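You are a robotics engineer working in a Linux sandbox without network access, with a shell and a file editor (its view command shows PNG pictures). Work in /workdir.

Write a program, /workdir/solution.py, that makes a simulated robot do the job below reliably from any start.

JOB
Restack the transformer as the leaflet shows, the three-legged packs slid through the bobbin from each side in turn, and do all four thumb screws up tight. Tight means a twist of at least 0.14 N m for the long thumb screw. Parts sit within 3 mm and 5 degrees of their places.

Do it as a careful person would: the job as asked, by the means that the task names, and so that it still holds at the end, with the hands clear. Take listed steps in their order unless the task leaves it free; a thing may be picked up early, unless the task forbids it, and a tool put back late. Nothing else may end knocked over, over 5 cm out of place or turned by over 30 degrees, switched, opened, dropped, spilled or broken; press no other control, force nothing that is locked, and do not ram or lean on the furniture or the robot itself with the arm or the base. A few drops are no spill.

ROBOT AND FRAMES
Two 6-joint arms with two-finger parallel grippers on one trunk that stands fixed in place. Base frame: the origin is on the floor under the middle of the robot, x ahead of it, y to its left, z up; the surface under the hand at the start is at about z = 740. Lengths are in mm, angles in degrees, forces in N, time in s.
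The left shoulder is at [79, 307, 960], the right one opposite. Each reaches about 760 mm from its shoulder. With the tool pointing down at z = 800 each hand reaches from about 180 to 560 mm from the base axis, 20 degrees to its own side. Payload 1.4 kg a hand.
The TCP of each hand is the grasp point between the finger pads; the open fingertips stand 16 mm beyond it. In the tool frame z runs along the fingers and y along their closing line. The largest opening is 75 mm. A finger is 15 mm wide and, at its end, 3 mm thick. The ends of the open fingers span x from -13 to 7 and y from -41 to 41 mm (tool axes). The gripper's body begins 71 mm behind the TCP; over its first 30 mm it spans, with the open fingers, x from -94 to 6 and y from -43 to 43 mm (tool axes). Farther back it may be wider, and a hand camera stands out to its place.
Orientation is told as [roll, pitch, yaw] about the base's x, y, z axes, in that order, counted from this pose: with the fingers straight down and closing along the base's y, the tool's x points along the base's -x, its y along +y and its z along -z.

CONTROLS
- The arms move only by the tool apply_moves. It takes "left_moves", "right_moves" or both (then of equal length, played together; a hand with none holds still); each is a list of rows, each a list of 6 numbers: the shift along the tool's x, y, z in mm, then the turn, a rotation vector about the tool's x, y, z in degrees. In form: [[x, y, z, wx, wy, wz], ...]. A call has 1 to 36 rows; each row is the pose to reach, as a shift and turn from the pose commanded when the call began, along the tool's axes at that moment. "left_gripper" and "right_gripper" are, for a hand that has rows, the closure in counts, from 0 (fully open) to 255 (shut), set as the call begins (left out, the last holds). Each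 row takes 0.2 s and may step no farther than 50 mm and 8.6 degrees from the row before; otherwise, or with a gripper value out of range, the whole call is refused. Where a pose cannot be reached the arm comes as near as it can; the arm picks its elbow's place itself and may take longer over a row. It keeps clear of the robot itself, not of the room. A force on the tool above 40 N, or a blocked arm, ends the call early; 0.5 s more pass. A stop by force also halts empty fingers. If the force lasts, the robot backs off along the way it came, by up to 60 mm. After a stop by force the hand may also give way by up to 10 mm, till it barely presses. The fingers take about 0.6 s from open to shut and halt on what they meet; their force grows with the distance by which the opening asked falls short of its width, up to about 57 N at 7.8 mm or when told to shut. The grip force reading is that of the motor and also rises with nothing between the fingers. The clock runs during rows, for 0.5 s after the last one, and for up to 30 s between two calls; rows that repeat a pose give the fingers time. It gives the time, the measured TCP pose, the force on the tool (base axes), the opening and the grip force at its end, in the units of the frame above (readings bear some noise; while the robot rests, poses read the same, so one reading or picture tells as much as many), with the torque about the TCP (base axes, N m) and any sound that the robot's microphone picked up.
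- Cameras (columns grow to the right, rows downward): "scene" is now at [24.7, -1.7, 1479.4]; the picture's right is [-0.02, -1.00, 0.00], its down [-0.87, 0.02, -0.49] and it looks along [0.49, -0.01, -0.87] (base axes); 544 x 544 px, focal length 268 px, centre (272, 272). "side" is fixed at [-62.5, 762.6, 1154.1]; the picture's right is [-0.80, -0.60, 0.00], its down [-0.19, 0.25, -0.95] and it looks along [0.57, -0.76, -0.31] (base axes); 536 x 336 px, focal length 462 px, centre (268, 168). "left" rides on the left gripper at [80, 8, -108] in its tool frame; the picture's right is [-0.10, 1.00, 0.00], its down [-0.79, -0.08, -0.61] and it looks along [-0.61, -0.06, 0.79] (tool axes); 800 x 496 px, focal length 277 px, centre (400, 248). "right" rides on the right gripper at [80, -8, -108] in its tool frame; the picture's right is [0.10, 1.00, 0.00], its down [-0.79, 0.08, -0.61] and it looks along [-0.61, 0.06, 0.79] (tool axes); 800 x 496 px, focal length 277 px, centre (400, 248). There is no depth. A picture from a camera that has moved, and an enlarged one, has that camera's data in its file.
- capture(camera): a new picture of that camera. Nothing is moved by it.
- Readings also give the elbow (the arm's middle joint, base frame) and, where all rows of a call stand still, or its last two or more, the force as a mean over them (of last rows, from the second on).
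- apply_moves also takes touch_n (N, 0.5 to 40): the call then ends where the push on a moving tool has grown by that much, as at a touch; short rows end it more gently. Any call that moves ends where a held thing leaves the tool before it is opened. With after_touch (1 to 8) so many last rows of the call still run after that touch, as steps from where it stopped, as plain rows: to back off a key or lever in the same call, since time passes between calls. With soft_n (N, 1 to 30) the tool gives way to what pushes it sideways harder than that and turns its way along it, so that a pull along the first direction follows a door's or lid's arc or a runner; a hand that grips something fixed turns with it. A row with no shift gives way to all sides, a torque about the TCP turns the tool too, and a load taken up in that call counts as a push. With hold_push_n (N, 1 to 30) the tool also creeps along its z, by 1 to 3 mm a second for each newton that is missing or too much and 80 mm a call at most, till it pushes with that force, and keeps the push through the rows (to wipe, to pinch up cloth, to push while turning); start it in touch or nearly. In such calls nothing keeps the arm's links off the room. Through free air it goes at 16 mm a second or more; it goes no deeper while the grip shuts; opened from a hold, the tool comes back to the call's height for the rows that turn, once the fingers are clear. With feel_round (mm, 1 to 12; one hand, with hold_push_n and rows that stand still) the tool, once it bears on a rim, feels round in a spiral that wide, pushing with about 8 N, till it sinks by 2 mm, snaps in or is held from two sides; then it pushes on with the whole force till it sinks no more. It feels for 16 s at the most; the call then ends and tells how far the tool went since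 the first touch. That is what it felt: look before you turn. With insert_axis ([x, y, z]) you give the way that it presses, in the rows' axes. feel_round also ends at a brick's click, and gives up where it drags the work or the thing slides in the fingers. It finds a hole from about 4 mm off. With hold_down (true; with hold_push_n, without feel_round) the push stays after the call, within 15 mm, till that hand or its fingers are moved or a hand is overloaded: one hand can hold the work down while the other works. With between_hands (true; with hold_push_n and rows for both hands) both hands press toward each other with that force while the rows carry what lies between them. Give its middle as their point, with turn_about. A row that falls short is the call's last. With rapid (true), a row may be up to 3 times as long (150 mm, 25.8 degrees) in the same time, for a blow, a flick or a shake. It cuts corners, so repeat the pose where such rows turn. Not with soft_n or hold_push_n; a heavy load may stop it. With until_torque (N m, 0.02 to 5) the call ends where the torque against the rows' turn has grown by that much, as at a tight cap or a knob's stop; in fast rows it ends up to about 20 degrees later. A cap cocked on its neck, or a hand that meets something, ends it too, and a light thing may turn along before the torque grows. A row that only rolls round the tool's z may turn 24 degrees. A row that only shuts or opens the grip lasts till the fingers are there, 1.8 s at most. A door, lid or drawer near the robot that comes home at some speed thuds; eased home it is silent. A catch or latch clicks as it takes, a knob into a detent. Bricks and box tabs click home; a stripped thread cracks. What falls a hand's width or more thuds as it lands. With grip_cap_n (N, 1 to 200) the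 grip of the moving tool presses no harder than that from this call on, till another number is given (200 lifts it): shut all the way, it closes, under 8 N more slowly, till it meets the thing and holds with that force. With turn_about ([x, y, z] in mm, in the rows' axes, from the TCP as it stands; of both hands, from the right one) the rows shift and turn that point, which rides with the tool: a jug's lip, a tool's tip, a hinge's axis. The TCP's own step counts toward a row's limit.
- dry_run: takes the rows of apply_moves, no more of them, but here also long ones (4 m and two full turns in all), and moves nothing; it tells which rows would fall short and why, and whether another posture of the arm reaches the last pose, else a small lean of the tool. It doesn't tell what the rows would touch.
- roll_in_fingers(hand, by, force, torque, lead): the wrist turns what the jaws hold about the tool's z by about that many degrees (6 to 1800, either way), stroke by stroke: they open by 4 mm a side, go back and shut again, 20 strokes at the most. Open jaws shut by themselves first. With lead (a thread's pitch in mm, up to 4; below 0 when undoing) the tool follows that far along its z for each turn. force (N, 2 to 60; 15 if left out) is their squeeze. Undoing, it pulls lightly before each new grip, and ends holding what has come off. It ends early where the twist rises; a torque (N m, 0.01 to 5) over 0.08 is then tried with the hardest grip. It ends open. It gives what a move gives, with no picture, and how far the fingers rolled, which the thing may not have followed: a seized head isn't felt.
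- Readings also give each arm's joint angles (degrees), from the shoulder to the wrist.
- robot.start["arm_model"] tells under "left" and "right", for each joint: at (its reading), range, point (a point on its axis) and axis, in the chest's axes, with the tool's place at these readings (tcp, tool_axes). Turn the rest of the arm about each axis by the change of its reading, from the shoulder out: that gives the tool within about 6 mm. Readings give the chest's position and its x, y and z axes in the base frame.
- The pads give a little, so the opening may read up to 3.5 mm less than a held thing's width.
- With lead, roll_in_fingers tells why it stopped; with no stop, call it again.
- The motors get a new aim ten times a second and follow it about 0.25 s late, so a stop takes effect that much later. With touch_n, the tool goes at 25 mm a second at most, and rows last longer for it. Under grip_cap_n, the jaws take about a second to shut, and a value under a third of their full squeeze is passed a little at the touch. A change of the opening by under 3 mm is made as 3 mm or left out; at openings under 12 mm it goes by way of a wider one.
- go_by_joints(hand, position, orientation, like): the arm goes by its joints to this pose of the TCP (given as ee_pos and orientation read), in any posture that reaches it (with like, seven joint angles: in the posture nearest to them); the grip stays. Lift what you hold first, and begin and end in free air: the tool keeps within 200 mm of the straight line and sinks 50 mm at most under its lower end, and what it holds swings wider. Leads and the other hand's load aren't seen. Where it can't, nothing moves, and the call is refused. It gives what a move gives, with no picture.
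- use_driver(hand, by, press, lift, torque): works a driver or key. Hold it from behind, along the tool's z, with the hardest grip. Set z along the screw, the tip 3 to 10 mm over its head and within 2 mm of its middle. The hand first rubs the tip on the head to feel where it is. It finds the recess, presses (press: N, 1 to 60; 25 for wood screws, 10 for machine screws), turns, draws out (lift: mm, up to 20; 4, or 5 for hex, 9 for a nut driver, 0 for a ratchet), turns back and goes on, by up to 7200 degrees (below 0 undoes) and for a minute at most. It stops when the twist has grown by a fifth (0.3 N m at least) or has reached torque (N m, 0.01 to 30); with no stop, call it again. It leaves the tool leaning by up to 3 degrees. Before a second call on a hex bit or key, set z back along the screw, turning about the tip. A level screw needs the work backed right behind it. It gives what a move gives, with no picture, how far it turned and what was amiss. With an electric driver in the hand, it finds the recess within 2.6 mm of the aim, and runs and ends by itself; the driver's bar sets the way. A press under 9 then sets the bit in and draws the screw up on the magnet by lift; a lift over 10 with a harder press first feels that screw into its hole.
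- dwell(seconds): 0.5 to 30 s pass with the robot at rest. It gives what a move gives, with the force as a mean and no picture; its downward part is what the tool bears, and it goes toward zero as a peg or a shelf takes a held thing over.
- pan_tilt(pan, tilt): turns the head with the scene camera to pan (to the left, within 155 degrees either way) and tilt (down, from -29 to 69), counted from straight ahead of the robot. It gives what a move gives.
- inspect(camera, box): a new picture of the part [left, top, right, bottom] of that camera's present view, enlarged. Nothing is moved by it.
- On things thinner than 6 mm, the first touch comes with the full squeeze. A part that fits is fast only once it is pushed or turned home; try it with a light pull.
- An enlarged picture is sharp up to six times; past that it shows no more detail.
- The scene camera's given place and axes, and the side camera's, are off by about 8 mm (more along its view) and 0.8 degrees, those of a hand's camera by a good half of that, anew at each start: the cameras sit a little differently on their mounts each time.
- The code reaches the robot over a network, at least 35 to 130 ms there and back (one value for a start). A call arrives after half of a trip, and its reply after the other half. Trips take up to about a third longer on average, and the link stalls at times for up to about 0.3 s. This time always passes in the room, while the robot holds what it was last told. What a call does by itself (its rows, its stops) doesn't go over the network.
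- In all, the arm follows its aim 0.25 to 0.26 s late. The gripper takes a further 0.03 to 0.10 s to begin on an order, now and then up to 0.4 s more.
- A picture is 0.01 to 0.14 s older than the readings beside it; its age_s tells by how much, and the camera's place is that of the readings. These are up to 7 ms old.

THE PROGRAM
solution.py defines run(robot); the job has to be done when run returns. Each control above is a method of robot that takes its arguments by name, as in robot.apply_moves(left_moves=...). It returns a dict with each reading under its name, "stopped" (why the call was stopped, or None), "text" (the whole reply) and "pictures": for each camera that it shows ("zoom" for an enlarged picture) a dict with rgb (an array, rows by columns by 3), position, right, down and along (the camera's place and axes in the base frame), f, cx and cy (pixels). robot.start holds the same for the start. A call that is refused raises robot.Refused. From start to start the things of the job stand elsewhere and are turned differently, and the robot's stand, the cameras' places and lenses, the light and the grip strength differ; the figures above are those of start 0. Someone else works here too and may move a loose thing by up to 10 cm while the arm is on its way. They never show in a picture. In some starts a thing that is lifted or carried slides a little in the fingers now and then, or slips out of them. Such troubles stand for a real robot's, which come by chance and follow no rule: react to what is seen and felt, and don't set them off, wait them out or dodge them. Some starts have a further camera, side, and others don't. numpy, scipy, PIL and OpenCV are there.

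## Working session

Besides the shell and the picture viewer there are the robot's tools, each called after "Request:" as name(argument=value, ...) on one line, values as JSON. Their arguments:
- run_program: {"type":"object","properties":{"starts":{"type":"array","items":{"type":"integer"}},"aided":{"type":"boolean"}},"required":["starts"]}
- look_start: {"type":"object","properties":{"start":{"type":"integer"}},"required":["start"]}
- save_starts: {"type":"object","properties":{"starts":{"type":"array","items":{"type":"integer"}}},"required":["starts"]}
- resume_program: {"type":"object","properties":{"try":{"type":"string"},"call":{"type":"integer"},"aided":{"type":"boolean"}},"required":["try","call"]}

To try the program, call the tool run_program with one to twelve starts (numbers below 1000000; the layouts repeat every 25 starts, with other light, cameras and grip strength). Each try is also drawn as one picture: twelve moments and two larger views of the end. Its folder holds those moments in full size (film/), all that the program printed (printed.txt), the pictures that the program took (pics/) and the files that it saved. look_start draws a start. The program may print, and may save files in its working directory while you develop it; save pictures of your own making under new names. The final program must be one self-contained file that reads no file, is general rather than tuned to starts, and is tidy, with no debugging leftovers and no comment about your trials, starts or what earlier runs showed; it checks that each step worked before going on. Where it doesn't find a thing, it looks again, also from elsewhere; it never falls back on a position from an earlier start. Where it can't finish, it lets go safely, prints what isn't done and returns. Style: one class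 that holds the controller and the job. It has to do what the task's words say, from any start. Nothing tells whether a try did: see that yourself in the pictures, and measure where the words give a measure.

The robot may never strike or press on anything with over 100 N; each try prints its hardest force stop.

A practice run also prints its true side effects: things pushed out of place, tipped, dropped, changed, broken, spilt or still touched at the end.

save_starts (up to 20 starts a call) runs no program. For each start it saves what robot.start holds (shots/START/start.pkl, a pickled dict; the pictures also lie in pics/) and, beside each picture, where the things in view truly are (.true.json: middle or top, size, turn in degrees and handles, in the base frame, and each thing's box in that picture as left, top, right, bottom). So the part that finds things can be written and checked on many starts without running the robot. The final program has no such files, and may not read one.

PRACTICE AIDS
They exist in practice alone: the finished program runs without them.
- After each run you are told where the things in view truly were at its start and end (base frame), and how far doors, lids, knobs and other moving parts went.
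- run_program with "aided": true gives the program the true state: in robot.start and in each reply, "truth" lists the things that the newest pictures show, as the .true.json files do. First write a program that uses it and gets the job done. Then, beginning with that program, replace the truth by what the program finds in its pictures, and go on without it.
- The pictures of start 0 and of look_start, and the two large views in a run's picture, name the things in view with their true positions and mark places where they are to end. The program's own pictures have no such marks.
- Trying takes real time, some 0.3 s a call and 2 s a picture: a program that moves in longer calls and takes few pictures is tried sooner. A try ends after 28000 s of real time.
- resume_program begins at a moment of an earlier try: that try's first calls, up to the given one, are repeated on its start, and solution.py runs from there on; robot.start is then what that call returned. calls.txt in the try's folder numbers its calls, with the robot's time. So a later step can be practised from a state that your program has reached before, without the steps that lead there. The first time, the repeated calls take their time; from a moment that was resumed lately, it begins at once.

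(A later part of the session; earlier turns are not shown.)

```bash
cd /workdir && cat runs/017_start0/log.txt | cut -c1-330
```

```text
[ 456 c 197 t 280 cpu   1] STEP straight pack left 1.9 [ 10.74 255.69 -11.69  -2.99  -0.07  -0.06] [  2.  53.  73.  56. 114.  91.] [-27.  57.  57.  56. 109.  60.]
[ 461 c 200 t 284 cpu   1]   fixture 0.0 0 [0. 0. 0. 0. 0. 0.]
[ 462 c 200 t 284 cpu   1]   look straight pack 1.06 136 [-2.42  1.37 -2.23  3.58  0.34 -0.15]
[ 466 c 202 t 286 cpu   1]   look straight pack 1.05 136 [ 0.   -0.65 -0.29 -0.07  0.13 -0.16]
[ 468 c 203 t 287 cpu   1]   at pick [-0.38  0.1  -0.42  0.04  0.16 -0.01]
[ 473 c 204 t 290 cpu   1]   gripped 65.1 57.4
[ 478 c 206 t 291 cpu   1]   grip 0.77 122 [ 0.43 -0.01 -0.68 -0.01  0.06 -0.17]
[ 487 c 208 t 294 cpu   2]   work 0.73 187 [ 0.24  0.38 -1.3   0.19 -0.11  0.  ]
[ 488 c 209 t 294 cpu   2]   scene 0.58 181 [ 0.36 -0.3   0.    0.    0.   -0.09]
[ 488 c 209 t 294 cpu   2]   grip 0.55 123 [ 0.23  0.11 -0.45 -0.02  2.85  0.01]
[ 494 c 211 t 296 cpu   2]   work 0.71 180 [-0.41  0.05  0.26  0.08  0.03  0.1 ]
[ 495 c 212 t 296 cpu   2]   scene 0.59 186 [ 0.08 -0.01  0.    0.    0.   -0.03]
[ 495 c 212 t 296 cpu   2]   grip 0.57 124 [-0.07  0.02 -0.    0.   -0.35 -0.03]
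[ 495 c 212 t 296 cpu   2]   at [ 0.2   0.46 -0.89 -0.31  0.01  0.15] [0.2  0.54 0.89] ['straigh [ 0. 29. 27.] y-90.0 t3']
[ 505 c 215 t 300 cpu   2]   work 0.78 148 [ 0.06 -0.99 -0.09  0.01 -0.   -0.12]
[ 507 c 216 t 300 cpu   2]   scene 0.58 185 [ 0.01 -0.02  0.    0.    0.    0.01]
[ 507 c 216 t 300 cpu   2]   grip 0.59 124 [ 0.05  0.02 -0.04 -0.02 -0.02  0.02]
[ 507 c 216 t 300 cpu   2]   at [ 0.21  1.12 -0.07  0.06  0.02  0.12] [0.21 1.18 0.08] ['straigh [ 0. 22. 20.] y-90.0 t2']
[ 514 c 219 t 302 cpu   3]   work 0.71 207 [ 0.74  0.49  1.8   0.01 -0.09  0.02]
[ 514 c 219 t 302 cpu   3]   placed straight pack 0.52 136 [-0.12  0.64  0.11]
[ 514 c 219 t 302 cpu   3]   TRUTH ['wound b [-1.  0. 17.] y90.0 t0', 'straigh [ 0. 22.  4.] y-90.0 t0', 'three-l [ 0. -6.  4.] y-90.0 t0', 'straigh [  0. -23.  12.] y-90.0 t0', 'three-l [-1.  5. 12.] y90.0 t0', 'straigh [ 0. 22. 20.] y-90.0 t0', 'transfo [  0.   0. -11.] y-90.0 t0']
[ 514 c 219 t 302 cpu   3] CHECKPOINT step5
[ 514 c 219 t 302 cpu   3] STEP three-legged pack right 2.6 [  10.34 -166.06  -11.8     0.44    1.27  179.06] [ 11.  53.  76.  42.  55. -73.] [ 29.  59.  58.  44.  58. -54.]
[ 528 c 223 t 312 cpu   3]   fixture 0.55 185 [-1.14 -1.36 -1.39 -0.06 -0.05  0.04]
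[ 529 c 223 t 312 cpu   3]   look three-legged pack 0.9 257 [-0.16  2.07  0.66  0.55 -0.1   1.17]
[ 532 c 225 t 314 cpu   3]   look three-legged pack 0.88 255 [-0.1   0.55 -0.15 -0.01  0.12  0.11]
[ 540 c 228 t 319 cpu   4]   at pick [-0.39  0.62 -0.36  0.04  0.26 -0.05]
[ 544 c 229 t 321 cpu   4]   gripped 65.1 57.3
[ 549 c 231 t 322 cpu   4]   grip 0.7 236 [-0.08  0.04 -0.46  0.1  -0.01  0.06]
[ 555 c 233 t 324 cpu   4]   work 0.79 163 [-0.28  0.64 -0.44 -0.25  0.15  0.08]
[ 556 c 234 t 324 cpu   4]   scene 0.64 181 [ 0.08  0.76  0.   -0.    0.    0.16]
[ 556 c 234 t 324 cpu   4]   grip 0.45 236 [-0.28 -0.1   0.11 -0.16  0.48 -0.15]
[ 564 c 237 t 328 cpu   4]   work 0.75 119 [-0.3   0.7   0.33 -0.04  0.01  0.01]
[ 566 c 238 t 328 cpu   4]   scene 0.63 178 [ 0.01  0.02  0.   -0.    0.    0.04]
[ 566 c 238 t 328 cpu   4]   grip 0.5 236 [-0.09  0.1   0.14  0.1  -0.09  0.09]
[ 566 c 238 t 328 cpu   5]   at [ 0.03 -1.1  -0.82 -0.24 -0.13 -0.28] [0.13 1.23 0.96] ['three-l [  0. -45.  23.] y-90.0 t0']
[ 586 c 243 t 335 cpu   5]   work 0.76 120 [-0.17  0.11  0.08  0.02  0.04  0.02]
[ 588 c 244 t 335 cpu   5]   scene 0.63 179 [ 0.   -0.01  0.   -0.    0.    0.01]
[ 588 c 244 t 335 cpu   5]   grip 0.54 237 [-0.06  0.05  0.06  0.06 -0.05 -0.03]
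[ 588 c 244 t 335 cpu   5]   placed bobbin 0.37 181 [ 0.23  0.14 -0.13]
[ 588 c 244 t 335 cpu   5]   at [ 0.96 -0.25  0.25 -0.1  -0.17 -0.15] [1.01 0.32 0.36] ['three-l [  2. -41.  21.] y-90.0 t0']
[ 608 c 249 t 341 cpu   5]   work 0.7 120 [-1.05  0.85 -0.18  0.05  0.02  0.18]
[ 609 c 250 t 341 cpu   5]   scene 0.63 179 [ 0.01 -0.    0.   -0.    0.    0.01]
[ 609 c 250 t 341 cpu   5]   grip 0.52 237 [-0.09  0.03  0.03  0.08 -0.42  0.  ]
[ 609 c 250 t 341 cpu   5]   placed bobbin 0.35 182 [ 0.19  0.15 -0.32]
[ 609 c 250 t 341 cpu   5]   at [ 1.46 -0.32 -0.29  0.76 -0.24  0.25] [1.53 0.44 0.61] ['three-l [  2. -41.  21.] y-90.0 t1']
[ 634 c 255 t 348 cpu   6]   work 0.73 126 [ 0.62 -0.02  0.2  -0.06 -0.04  0.04]
[ 635 c 256 t 348 cpu   6]   scene 0.64 176 [-0.01  0.    0.   -0.    0.   -0.01]
[ 636 c 256 t 348 cpu   6]   grip 0.52 237 [ 0.03 -0.01 -0.06  0.01 -0.13 -0.03]
[ 636 c 256 t 348 cpu   6]   placed bobbin 0.38 188 [ 0.18  0.18 -0.22]
[ 636 c 256 t 348 cpu   6]   at [-0.57  0.52 -0.34  0.37  0.09 -0.08] [0.59 0.56 0.49] ['three-l [  0. -40.  21.] y-90.0 t1']
[ 643 c 258 t 350 cpu   6]   work 0.76 125 [ 0.03 -0.36  0.13 -0.02  0.04 -0.01]
[ 644 c 259 t 350 cpu   6]   scene 0.64 176 [-0. -0.  0. -0.  0. -0.]
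[ 644 c 259 t 350 cpu   6]   grip 0.52 236 [-0.04 -0.01  0.02  0.03 -0.03  0.04]
[ 644 c 259 t 350 cpu   6]   placed bobbin 0.41 189 [-0.05  0.25 -0.28]
[ 644 c 259 t 350 cpu   6]   at [-0.13  0.4  -0.2   0.01  0.07  0.04] [0.14 0.42 0.24] ['three-l [  1. -40.  21.] y-90.0 t0']
[ 649 c 261 t 352 cpu   6]   work 0.73 162 [ 0.43 -0.22  0.08  0.03  0.02 -0.13]
[ 650 c 262 t 352 cpu   7]   scene 0.64 173 [-0.01 -0.01  0.   -0.    0.   -0.  ]
[ 650 c 262 t 352 cpu   7]   grip 0.48 233 [-0.03  0.    0.07  0.04  0.01  0.06]
[ 650 c 262 t 352 cpu   7]   at [-0.79  0.16 -0.68 -0.01  0.04  0.05] [0.81 0.19 0.7 ] ['three-l [  0. -34.  21.] y-90.0 t0']
[ 655 c 263 t 354 cpu   7]   at [-1.13 -1.11 -0.65 -0.2   0.1  -0.  ] [1.13 1.11 0.77] ['three-l [ -1. -27.  21.] y-90.0 t0']
[ 660 c 264 t 355 cpu   7]   at [ 0.08  0.33 -0.78  0.    0.07  0.08] [0.1  0.37 0.81] ['three-l [  0. -17.  20.] y-90.0 t0']
[ 667 c 265 t 356 cpu   7]   at [-0.18 -0.08  0.16  0.01  0.05 -0.03] [0.19 0.09 0.19] ['three-l [  0. -10.  21.] y-90.0 t0']
[ 668 c 266 t 356 cpu   7]   work 0.8 162 [-0.03 -0.11  0.58  0.04 -0.05 -0.05]
[ 670 c 267 t 356 cpu   7]   scene 0.6 178 [ 0.04 -0.03  0.   -0.    0.   -0.01]
[ 670 c 267 t 356 cpu   7]   grip 0.52 179 [ 0.1  -0.03 -0.04  0.01  0.17  0.  ]
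[ 685 c 270 t 360 cpu   7]   work 0.81 158 [-0.28  0.44  0.06  0.03 -0.04  0.08]
[ 686 c 271 t 360 cpu   7]   scene 0.59 178 [-0.   -0.    0.   -0.    0.   -0.02]
[ 686 c 271 t 360 cpu   7]   grip 0.49 172 [ 0.2  -0.08 -0.08 -0.05  0.42 -0.04]
[ 686 c 271 t 360 cpu   7]   at [ 0.37 -0.24 -0.41 -0.44  0.29 -0.06] [0.39 0.27 0.69] ['three-l [ 0. -6. 21.] y-90.0 t0']
[ 692 c 274 t 363 cpu   7]   work 0.79 136 [ 0.31 -0.04  1.54  0.08 -0.12  0.04]
[ 693 c 274 t 363 cpu   8]   placed three-legged pack 0.58 182 [ 0.59  0.37 -0.06]
[ 693 c 274 t 363 cpu   8]   TRUTH ['wound b [ 0.  0. 17.] y90.0 t0', 'straigh [ 0. 22.  4.] y-90.0 t0', 'three-l [ 0. -6.  4.] y-90.0 t0', 'straigh [  0. -24.  12.] y-90.0 t0', 'three-l [ 0.  5. 12.] y90.0 t0', 'straigh [ 1. 22. 20.] y-90.0 t0', 'three-l [ 1. -6. 20.] y-90.0 t0', 'transfo [  0.   0. -11.] y-90.0 t0']
[ 693 c 274 t 363 cpu   8] CHECKPOINT step6
[ 693 c 274 t 363 cpu   8] STEP straight pack right 2.4 [  10.47 -255.57  -11.76    2.53   -0.21    0.22] [ -2.  54.  75.  52.  46. -91.] [ 27.  55.  65.  40.  54. -55.]
[ 699 c 277 t 366 cpu   8]   fixture 0.26 80 [-1.57  0.59  0.61 -0.01 -0.01 -0.01]
[ 699 c 277 t 366 cpu   8]   look straight pack 0.96 136 [-1.76  0.24 -0.84 -2.1   0.63  0.44]
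[ 703 c 279 t 369 cpu   8]   look straight pack 0.96 136 [ 0.15 -0.49 -0.5   0.    0.03 -0.02]
[ 706 c 281 t 372 cpu   8]   at pick [-0.75  0.35  0.35  0.18  0.12 -0.29]
[ 711 c 282 t 374 cpu   8]   gripped 64.7 56.8
[ 716 c 284 t 375 cpu   8]   grip 0.73 124 [-0.99  0.07  0.08 -0.19 -0.06  0.3 ]
[ 723 c 286 t 378 cpu   9]   work 0.8 159 [ 0.95  0.41  1.22 -0.32 -0.    0.  ]
[ 724 c 287 t 378 cpu   9]   scene 0.63 178 [-0.04  0.01  0.   -0.    0.    0.03]
[ 724 c 287 t 378 cpu   9]   grip 0.59 124 [ 0.08  0.01  0.13 -0.02 -0.94  0.02]
[ 728 c 289 t 380 cpu   9]   work 0.77 188 [-1.44  0.97 -1.43  0.03  0.1   0.09]
[ 729 c 290 t 380 cpu   9]   scene 0.63 177 [ 0.    0.01  0.   -0.    0.    0.01]
[ 729 c 290 t 380 cpu   9]   grip 0.69 68 [ 1.16  0.08  0.27  0.14 17.85 -0.04]
[ 729 c 290 t 380 cpu   9]   at [  0.68  -1.33  -0.6  -17.98  -0.15  -0.27] [0.68 1.45 0.69] ['straigh [  1. -30.  36.] y-90.0 t2']
[ 779 c 295 t 387 cpu  10]   work 0.72 152 [-3.13  5.32 -0.09  0.16 -0.02  0.63]
[ 783 c 296 t 387 cpu  10]   scene 0.63 174 [0.05 0.28 0.   0.   0.   0.02]
[ 783 c 296 t 387 cpu  10]   grip 0.73 67 [-0.16  0.    0.07  0.    0.03  0.  ]
[ 783 c 296 t 387 cpu  10]   at [ 0.34 -9.87 -3.47 -1.71  1.23 -1.25] [ 0.35 10.47  4.04] ['straigh [  0. -32.  27.] y-91.0 t14']
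[ 833 c 301 t 394 cpu  10]   work 0.73 156 [-0.57  1.08  0.25  0.08 -0.01  0.09]
[ 836 c 302 t 394 cpu  10]   scene 0.63 173 [-0.04  0.26  0.    0.    0.   -0.06]
[ 836 c 302 t 394 cpu  10]   grip 0.75 67 [-0.73 -0.05  1.22  0.01  0.11  0.02]
[ 836 c 302 t 394 cpu  10]   at [ 0.05 -8.08 -7.67 -2.82  1.   -1.58] [0.07 8.84 8.12] ['straigh [  0. -31.  23.] y-92.0 t13']
[ 883 c 307 t 401 cpu  10]   work 0.66 172 [-0.16  0.95  0.13 -0.    0.02 -0.02]
[ 885 c 308 t 401 cpu  10]   scene 0.61 172 [0.01 0.19 0.   0.   0.   0.  ]
[ 885 c 308 t 401 cpu  10]   grip 0.74 66 [ 0.01  0.   -0.04  0.02  0.02 -0.03]
[ 886 c 308 t 401 cpu  10]   at [ 0.38 -8.09 -7.14 -2.57  0.34 -1.19] [0.39 8.66 7.28] ['straigh [  0. -30.  23.] y-91.0 t14']
[ 893 c 311 t 403 cpu  11]   work 0.6 185 [ 4.4  -6.23  0.86 -0.25 -0.09 -0.83]
[ 893 c 311 t 403 cpu  11]   placed straight pack 0.1 136 [ 0.55 -8.15 -0.87]
[ 893 c 311 t 403 cpu  11]   TRUTH ['wound b [ 1.  1. 17.] y90.0 t0', 'straigh [ 0. 24.  4.] y-90.0 t0', 'three-l [ 0. -5.  4.] y-90.0 t0', 'straigh [  0. -24.  12.] y-89.0 t0', 'three-l [ 0.  7. 12.] y89.0 t0', 'straigh [ 2. 25. 20.] y-91.0 t0', 'three-l [ 1. -5. 20.] y-90.0 t0', 'transfo [  0.   1. -11.] y-90.0 t0']
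[ 893 c 311 t 403 cpu  11] CHECKPOINT step7
[ 893 c 311 t 403 cpu  11] STEP three-legged pack left 2.1 [  7.91 166.68 -12.7    0.15   0.19  -0.06] [ -8.  53.  73.  51. 115.  80.] [-27.  57.  56.  55. 112.  59.]
[ 905 c 315 t 413 cpu  11]   fixture 0.41 62 [-0.84  0.34 -0.42 -0.   -0.    0.  ]
[ 905 c 315 t 413 cpu  11]   look three-legged pack 0.98 246 [ 1.81  2.05 -0.59  0.52 -0.27  0.23]
[ 908 c 317 t 415 cpu  12]   look three-legged pack 0.96 243 [-0.84 -1.67 -0.69 -0.01  0.16 -0.21]
[ 912 c 319 t 419 cpu  12]   at pick [-0.67  0.23 -0.11 -0.07 -0.03  0.05]
[ 922 c 320 t 421 cpu  12]   gripped 65.1 56.6
[ 927 c 322 t 422 cpu  12]   grip 0.65 228 [-0.71 -0.05 -0.12  0.23  0.22  0.12]
[ 932 c 324 t 424 cpu  12]   work 0.64 179 [ 0.25  1.58 -1.26  0.12 -0.2   0.  ]
[ 933 c 325 t 424 cpu  12]   scene 0.59 181 [-0.12 -0.86  0.    0.    0.   -0.24]
[ 933 c 325 t 424 cpu  12]   grip 0.5 226 [-0.07 -0.01  0.05 -0.01 -0.16 -0.06]
[ 940 c 328 t 428 cpu  12]   work 0.73 121 [-0.79 -1.23  0.31 -0.1  -0.02 -0.13]
[ 942 c 329 t 428 cpu  13]   scene 0.62 171 [ 0.01  0.01  0.    0.    0.   -0.04]
[ 942 c 329 t 428 cpu  13]   grip 0.53 226 [-0.06 -0.01  0.04 -0.02 -0.26 -0.  ]
[ 942 c 329 t 428 cpu  13]   at [ 0.04  1.61 -0.66 -0.21  0.02  0.31] [0.15 1.75 0.73] ['three-l [ 0. 47. 32.] y90.0 t0']
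[ 964 c 334 t 435 cpu  13]   work 0.68 156 [ 0.58  1.   -0.08 -0.   -0.08  0.07]
[ 965 c 335 t 435 cpu  13]   scene 0.62 174 [-0.   -0.02  0.    0.    0.    0.02]
[ 966 c 335 t 435 cpu  13]   grip 0.54 226 [-0.02 -0.02 -0.   -0.02  0.01 -0.03]
[ 966 c 335 t 435 cpu  13]   placed bobbin 0.46 174 [ 0.3   0.22 -0.22]
[ 966 c 335 t 435 cpu  13]   at [ 0.64 -0.66  0.98  0.01 -0.25  0.  ] [0.64 0.66 1.1 ] ['three-l [ 1. 41. 30.] y90.0 t1']
[ 990 c 340 t 441 cpu  13]   work 0.68 129 [-0.28 -0.22  0.14 -0.04  0.03 -0.06]
[ 991 c 341 t 441 cpu  13]   scene 0.61 174 [-0.    0.01  0.    0.    0.   -0.  ]
[ 991 c 341 t 441 cpu  13]   grip 0.5 226 [-0.02 -0.   -0.04  0.01 -0.12  0.03]
[ 991 c 341 t 441 cpu  13]   placed bobbin 0.46 175 [ 0.63  0.2  -0.  ]
[ 991 c 341 t 441 cpu  13]   at [ 1.01 -0.06  0.63 -0.17 -0.29  0.07] [1.04 0.1  0.83] ['three-l [ 1. 42. 30.] y90.0 t1']
[1008 c 345 t 447 cpu  14]   work 0.74 123 [-0.09 -0.14 -0.19 -0.06  0.05 -0.  ]
[1009 c 346 t 447 cpu  14]   scene 0.62 174 [-0.01 -0.01  0.    0.    0.    0.01]
[1009 c 346 t 447 cpu  14]   grip 0.5 226 [ 0.    0.02  0.01  0.01 -0.07 -0.01]
[1009 c 346 t 447 cpu  14]   placed bobbin 0.52 174 [0.72 0.34 0.07]
[1009 c 346 t 447 cpu  14]   at [ 0.24  0.38  0.75  0.1  -0.05 -0.17] [0.28 0.46 0.8 ] ['three-l [ 0. 42. 29.] y90.0 t0']
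[1032 c 351 t 453 cpu  14]   work 0.63 155 [-0.02  0.37 -0.1   0.08 -0.03 -0.  ]
[1033 c 352 t 453 cpu  14]   scene 0.62 175 [ 0.    0.01  0.    0.    0.   -0.  ]
[1033 c 352 t 453 cpu  14]   grip 0.51 226 [-0.03 -0.03  0.05  0.01 -0.04 -0.01]
[1033 c 352 t 453 cpu  14]   placed bobbin 0.47 175 [ 0.8  -0.14  0.1 ]
[1033 c 352 t 453 cpu  14]   at [ 0.75 -1.38  0.49 -0.52 -0.11  0.11] [0.79 1.44 0.72] ['three-l [ 1. 41. 30.] y90.0 t1']
[1039 c 354 t 455 cpu  14]   work 0.73 125 [-0.85 -1.87  0.3  -0.02  0.02 -0.16]
[1041 c 355 t 455 cpu  14]   scene 0.62 174 [ 0.01 -0.01  0.    0.    0.   -0.  ]
[1041 c 355 t 455 cpu  14]   grip 0.46 226 [ 0.05  0.02 -0.05 -0.05  0.12  0.01]
[1041 c 355 t 455 cpu  14]   at [-0.69  2.05 -0.48  0.02  0.03 -0.05] [0.71 2.07 0.5 ] ['three-l [ 0. 37. 29.] y90.0 t0']
[1065 c 360 t 461 cpu  15]   work 0.56 156 [ 0.6   0.96 -0.12 -0.04  0.03  0.1 ]
[1067 c 361 t 461 cpu  15]   scene 0.62 174 [-0.01 -0.    0.    0.    0.    0.  ]
[1067 c 361 t 461 cpu  15]   grip 0.55 227 [ 0.03  0.   -0.02 -0.   -0.19 -0.03]
[1067 c 361 t 461 cpu  15]   placed bobbin 0.47 175 [0.41 0.27 0.36]
[1067 c 361 t 461 cpu  15]   at [-0.15 -1.64 -0.39 -0.33  0.08 -0.15] [0.21 1.71 0.52] ['three-l [ 0. 40. 29.] y90.0 t1']
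[1099 c 366 t 468 cpu  15]   work 0.74 122 [ 0.44  0.52 -0.14  0.17  0.03  0.08]
[1100 c 367 t 468 cpu  15]   scene 0.61 174 [-0.    0.01  0.    0.    0.   -0.01]
[1100 c 367 t 468 cpu  15]   grip 0.52 226 [-0.04 -0.01 -0.02 -0.02 -0.17  0.02]
[1100 c 367 t 468 cpu  15]   placed bobbin 0.51 175 [0.24 0.47 0.48]
[1100 c 367 t 468 cpu  15]   at [ 0.16  0.23  1.2  -0.16 -0.31  0.1 ] [0.2  0.27 1.41] ['three-l [ 1. 42. 31.] y90.0 t0']
[1120 c 372 t 475 cpu  16]   work 0.71 121 [-0.54 -0.68  0.01 -0.09 -0.   -0.12]
[1121 c 373 t 475 cpu  16]   scene 0.62 171 [ 0.01 -0.    0.    0.    0.    0.  ]
[1121 c 373 t 475 cpu  16]   grip 0.52 226 [-0.01  0.01  0.04 -0.02 -0.21 -0.03]
[1121 c 373 t 475 cpu  16]   placed bobbin 0.52 174 [0.29 0.41 0.52]
[1121 c 373 t 475 cpu  16]   at [-0.89  1.05 -0.18 -0.01  0.34  0.1 ] [0.92 1.1  0.34] ['three-l [-1. 43. 29.] y90.0 t0']
[1144 c 378 t 481 cpu  16]   work 0.76 123 [ 0.54  0.63 -0.05  0.18  0.03  0.15]
[1145 c 379 t 481 cpu  16]   scene 0.62 174 [ 0. -0.  0.  0.  0. -0.]
[1145 c 379 t 481 cpu  16]   grip 0.52 228 [ 0.    0.01 -0.02 -0.05 -0.14  0.  ]
[1145 c 379 t 481 cpu  16]   placed bobbin 0.55 174 [0.2  0.4  0.56]
[1145 c 379 t 481 cpu  16]   at [-0.59 -0.97  0.14 -0.22  0.1   0.04] [0.6  0.98 0.26] ['three-l [ 0. 41. 29.] y90.0 t0']
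[1150 c 381 t 483 cpu  16]   work 0.68 159 [-0.43 -0.56  0.08  0.03 -0.02 -0.1 ]
[1151 c 382 t 483 cpu  16]   scene 0.61 175 [-0.02 -0.01  0.    0.    0.    0.02]
[1151 c 382 t 483 cpu  16]   grip 0.49 213 [ 0.02 -0.01 -0.03  0.01  0.07  0.05]
[1151 c 382 t 483 cpu  16]   at [-0.1   0.29 -0.48 -0.08  0.21  0.02] [0.1  0.29 0.61] ['three-l [ 0. 35. 29.] y90.0 t0']
[1156 c 383 t 485 cpu  16]   at [ 0.13  0.27 -0.74  0.12  0.15  0.04] [0.14 0.28 0.85] ['three-l [ 0. 26. 28.] y90.0 t0']
[1161 c 384 t 486 cpu  16]   at [ 1.05  0.16  0.46  0.13 -0.1  -0.12] [1.08 0.22 0.55] ['three-l [ 1. 18. 29.] y90.0 t0']
[1167 c 385 t 488 cpu  16]   at [ 0.    1.15 -0.39  0.32 -0.07 -0.18] [0.06 1.23 0.53] ['three-l [ 0. 12. 29.] y90.0 t1']
[1169 c 386 t 488 cpu  17]   work 0.66 173 [ 0.21  0.21  0.46 -0.07  0.01  0.04]
[1172 c 387 t 488 cpu  17]   scene 0.57 181 [0.03 0.01 0.   0.   0.   0.02]
[1172 c 387 t 488 cpu  17]   grip 0.48 162 [-0.24  0.03  0.17  0.02  0.4   0.07]
[1187 c 389 t 489 cpu  17]   work 0.65 175 [ 0.22  0.1   0.2  -0.05  0.03  0.08]
[1189 c 390 t 489 cpu  17]   scene 0.56 181 [0.02 0.   0.   0.   0.   0.02]
[1189 c 390 t 489 cpu  17]   grip 0.56 157 [ 0.06 -0.   -0.   -0.01 -0.04 -0.02]
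[1189 c 390 t 489 cpu  17]   at [-0.62 -0.08  0.12 -0.09 -0.06  0.13] [0.65 0.14 0.18] ['three-l [-1.  7. 29.] y90.0 t0']
[1205 c 393 t 493 cpu  17]   work 0.65 175 [ 0.08  0.01 -0.06 -0.01  0.03 -0.07]
[1206 c 394 t 493 cpu  17]   scene 0.56 181 [ 0.01 -0.01  0.    0.    0.    0.01]
[1206 c 394 t 493 cpu  17]   grip 0.56 157 [ 0.01  0.01 -0.01  0.03  0.08  0.  ]
[1206 c 394 t 493 cpu  17]   at [ 0.33 -0.19 -0.05  0.09  0.04  0.18] [0.4  0.27 0.1 ] ['three-l [ 0.  7. 29.] y90.0 t0']
[1212 c 397 t 496 cpu  18]   work 0.78 152 [ 0.45 -0.48  1.29 -0.01 -0.03 -0.02]
[1213 c 397 t 496 cpu  18]   placed three-legged pack 0.61 184 [-0.01  0.49  0.27]
[1213 c 397 t 496 cpu  18]   TRUTH ['wound b [ 0.  1. 17.] y90.0 t0', 'straigh [ 0. 24.  4.] y-90.0 t0', 'three-l [ 0. -5.  4.] y-90.0 t0', 'straigh [  0. -24.  12.] y-89.0 t0', 'three-l [ 0.  7. 12.] y89.0 t0', 'straigh [ 2. 26. 20.] y-91.0 t0', 'three-l [ 0. -5. 20.] y-90.0 t0', 'three-l [ 0.  7. 28.] y90.0 t0', 'transfo [  0.
[1213 c 397 t 496 cpu  18] CHECKPOINT step8
[1213 c 397 t 496 cpu  18] Traceback (most recent call last):
  File "solution.py", line 1689, in run
    main(job)
    ~~~~^^^^^
  File "solution.py", line 1701, in main
    job.square_stack()
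    ~~~~~~~~~~~~~~~~^^
  File "solution.py", line 1556, in square_stack
    _, hand, T = min(options, key=lambda option: option[0])
                 ~~~^^^^^^^^^^^^^^^^^^^^^^^^^^^^^^^^^^^^^^^
ValueError: min() iterable argument is empty
```

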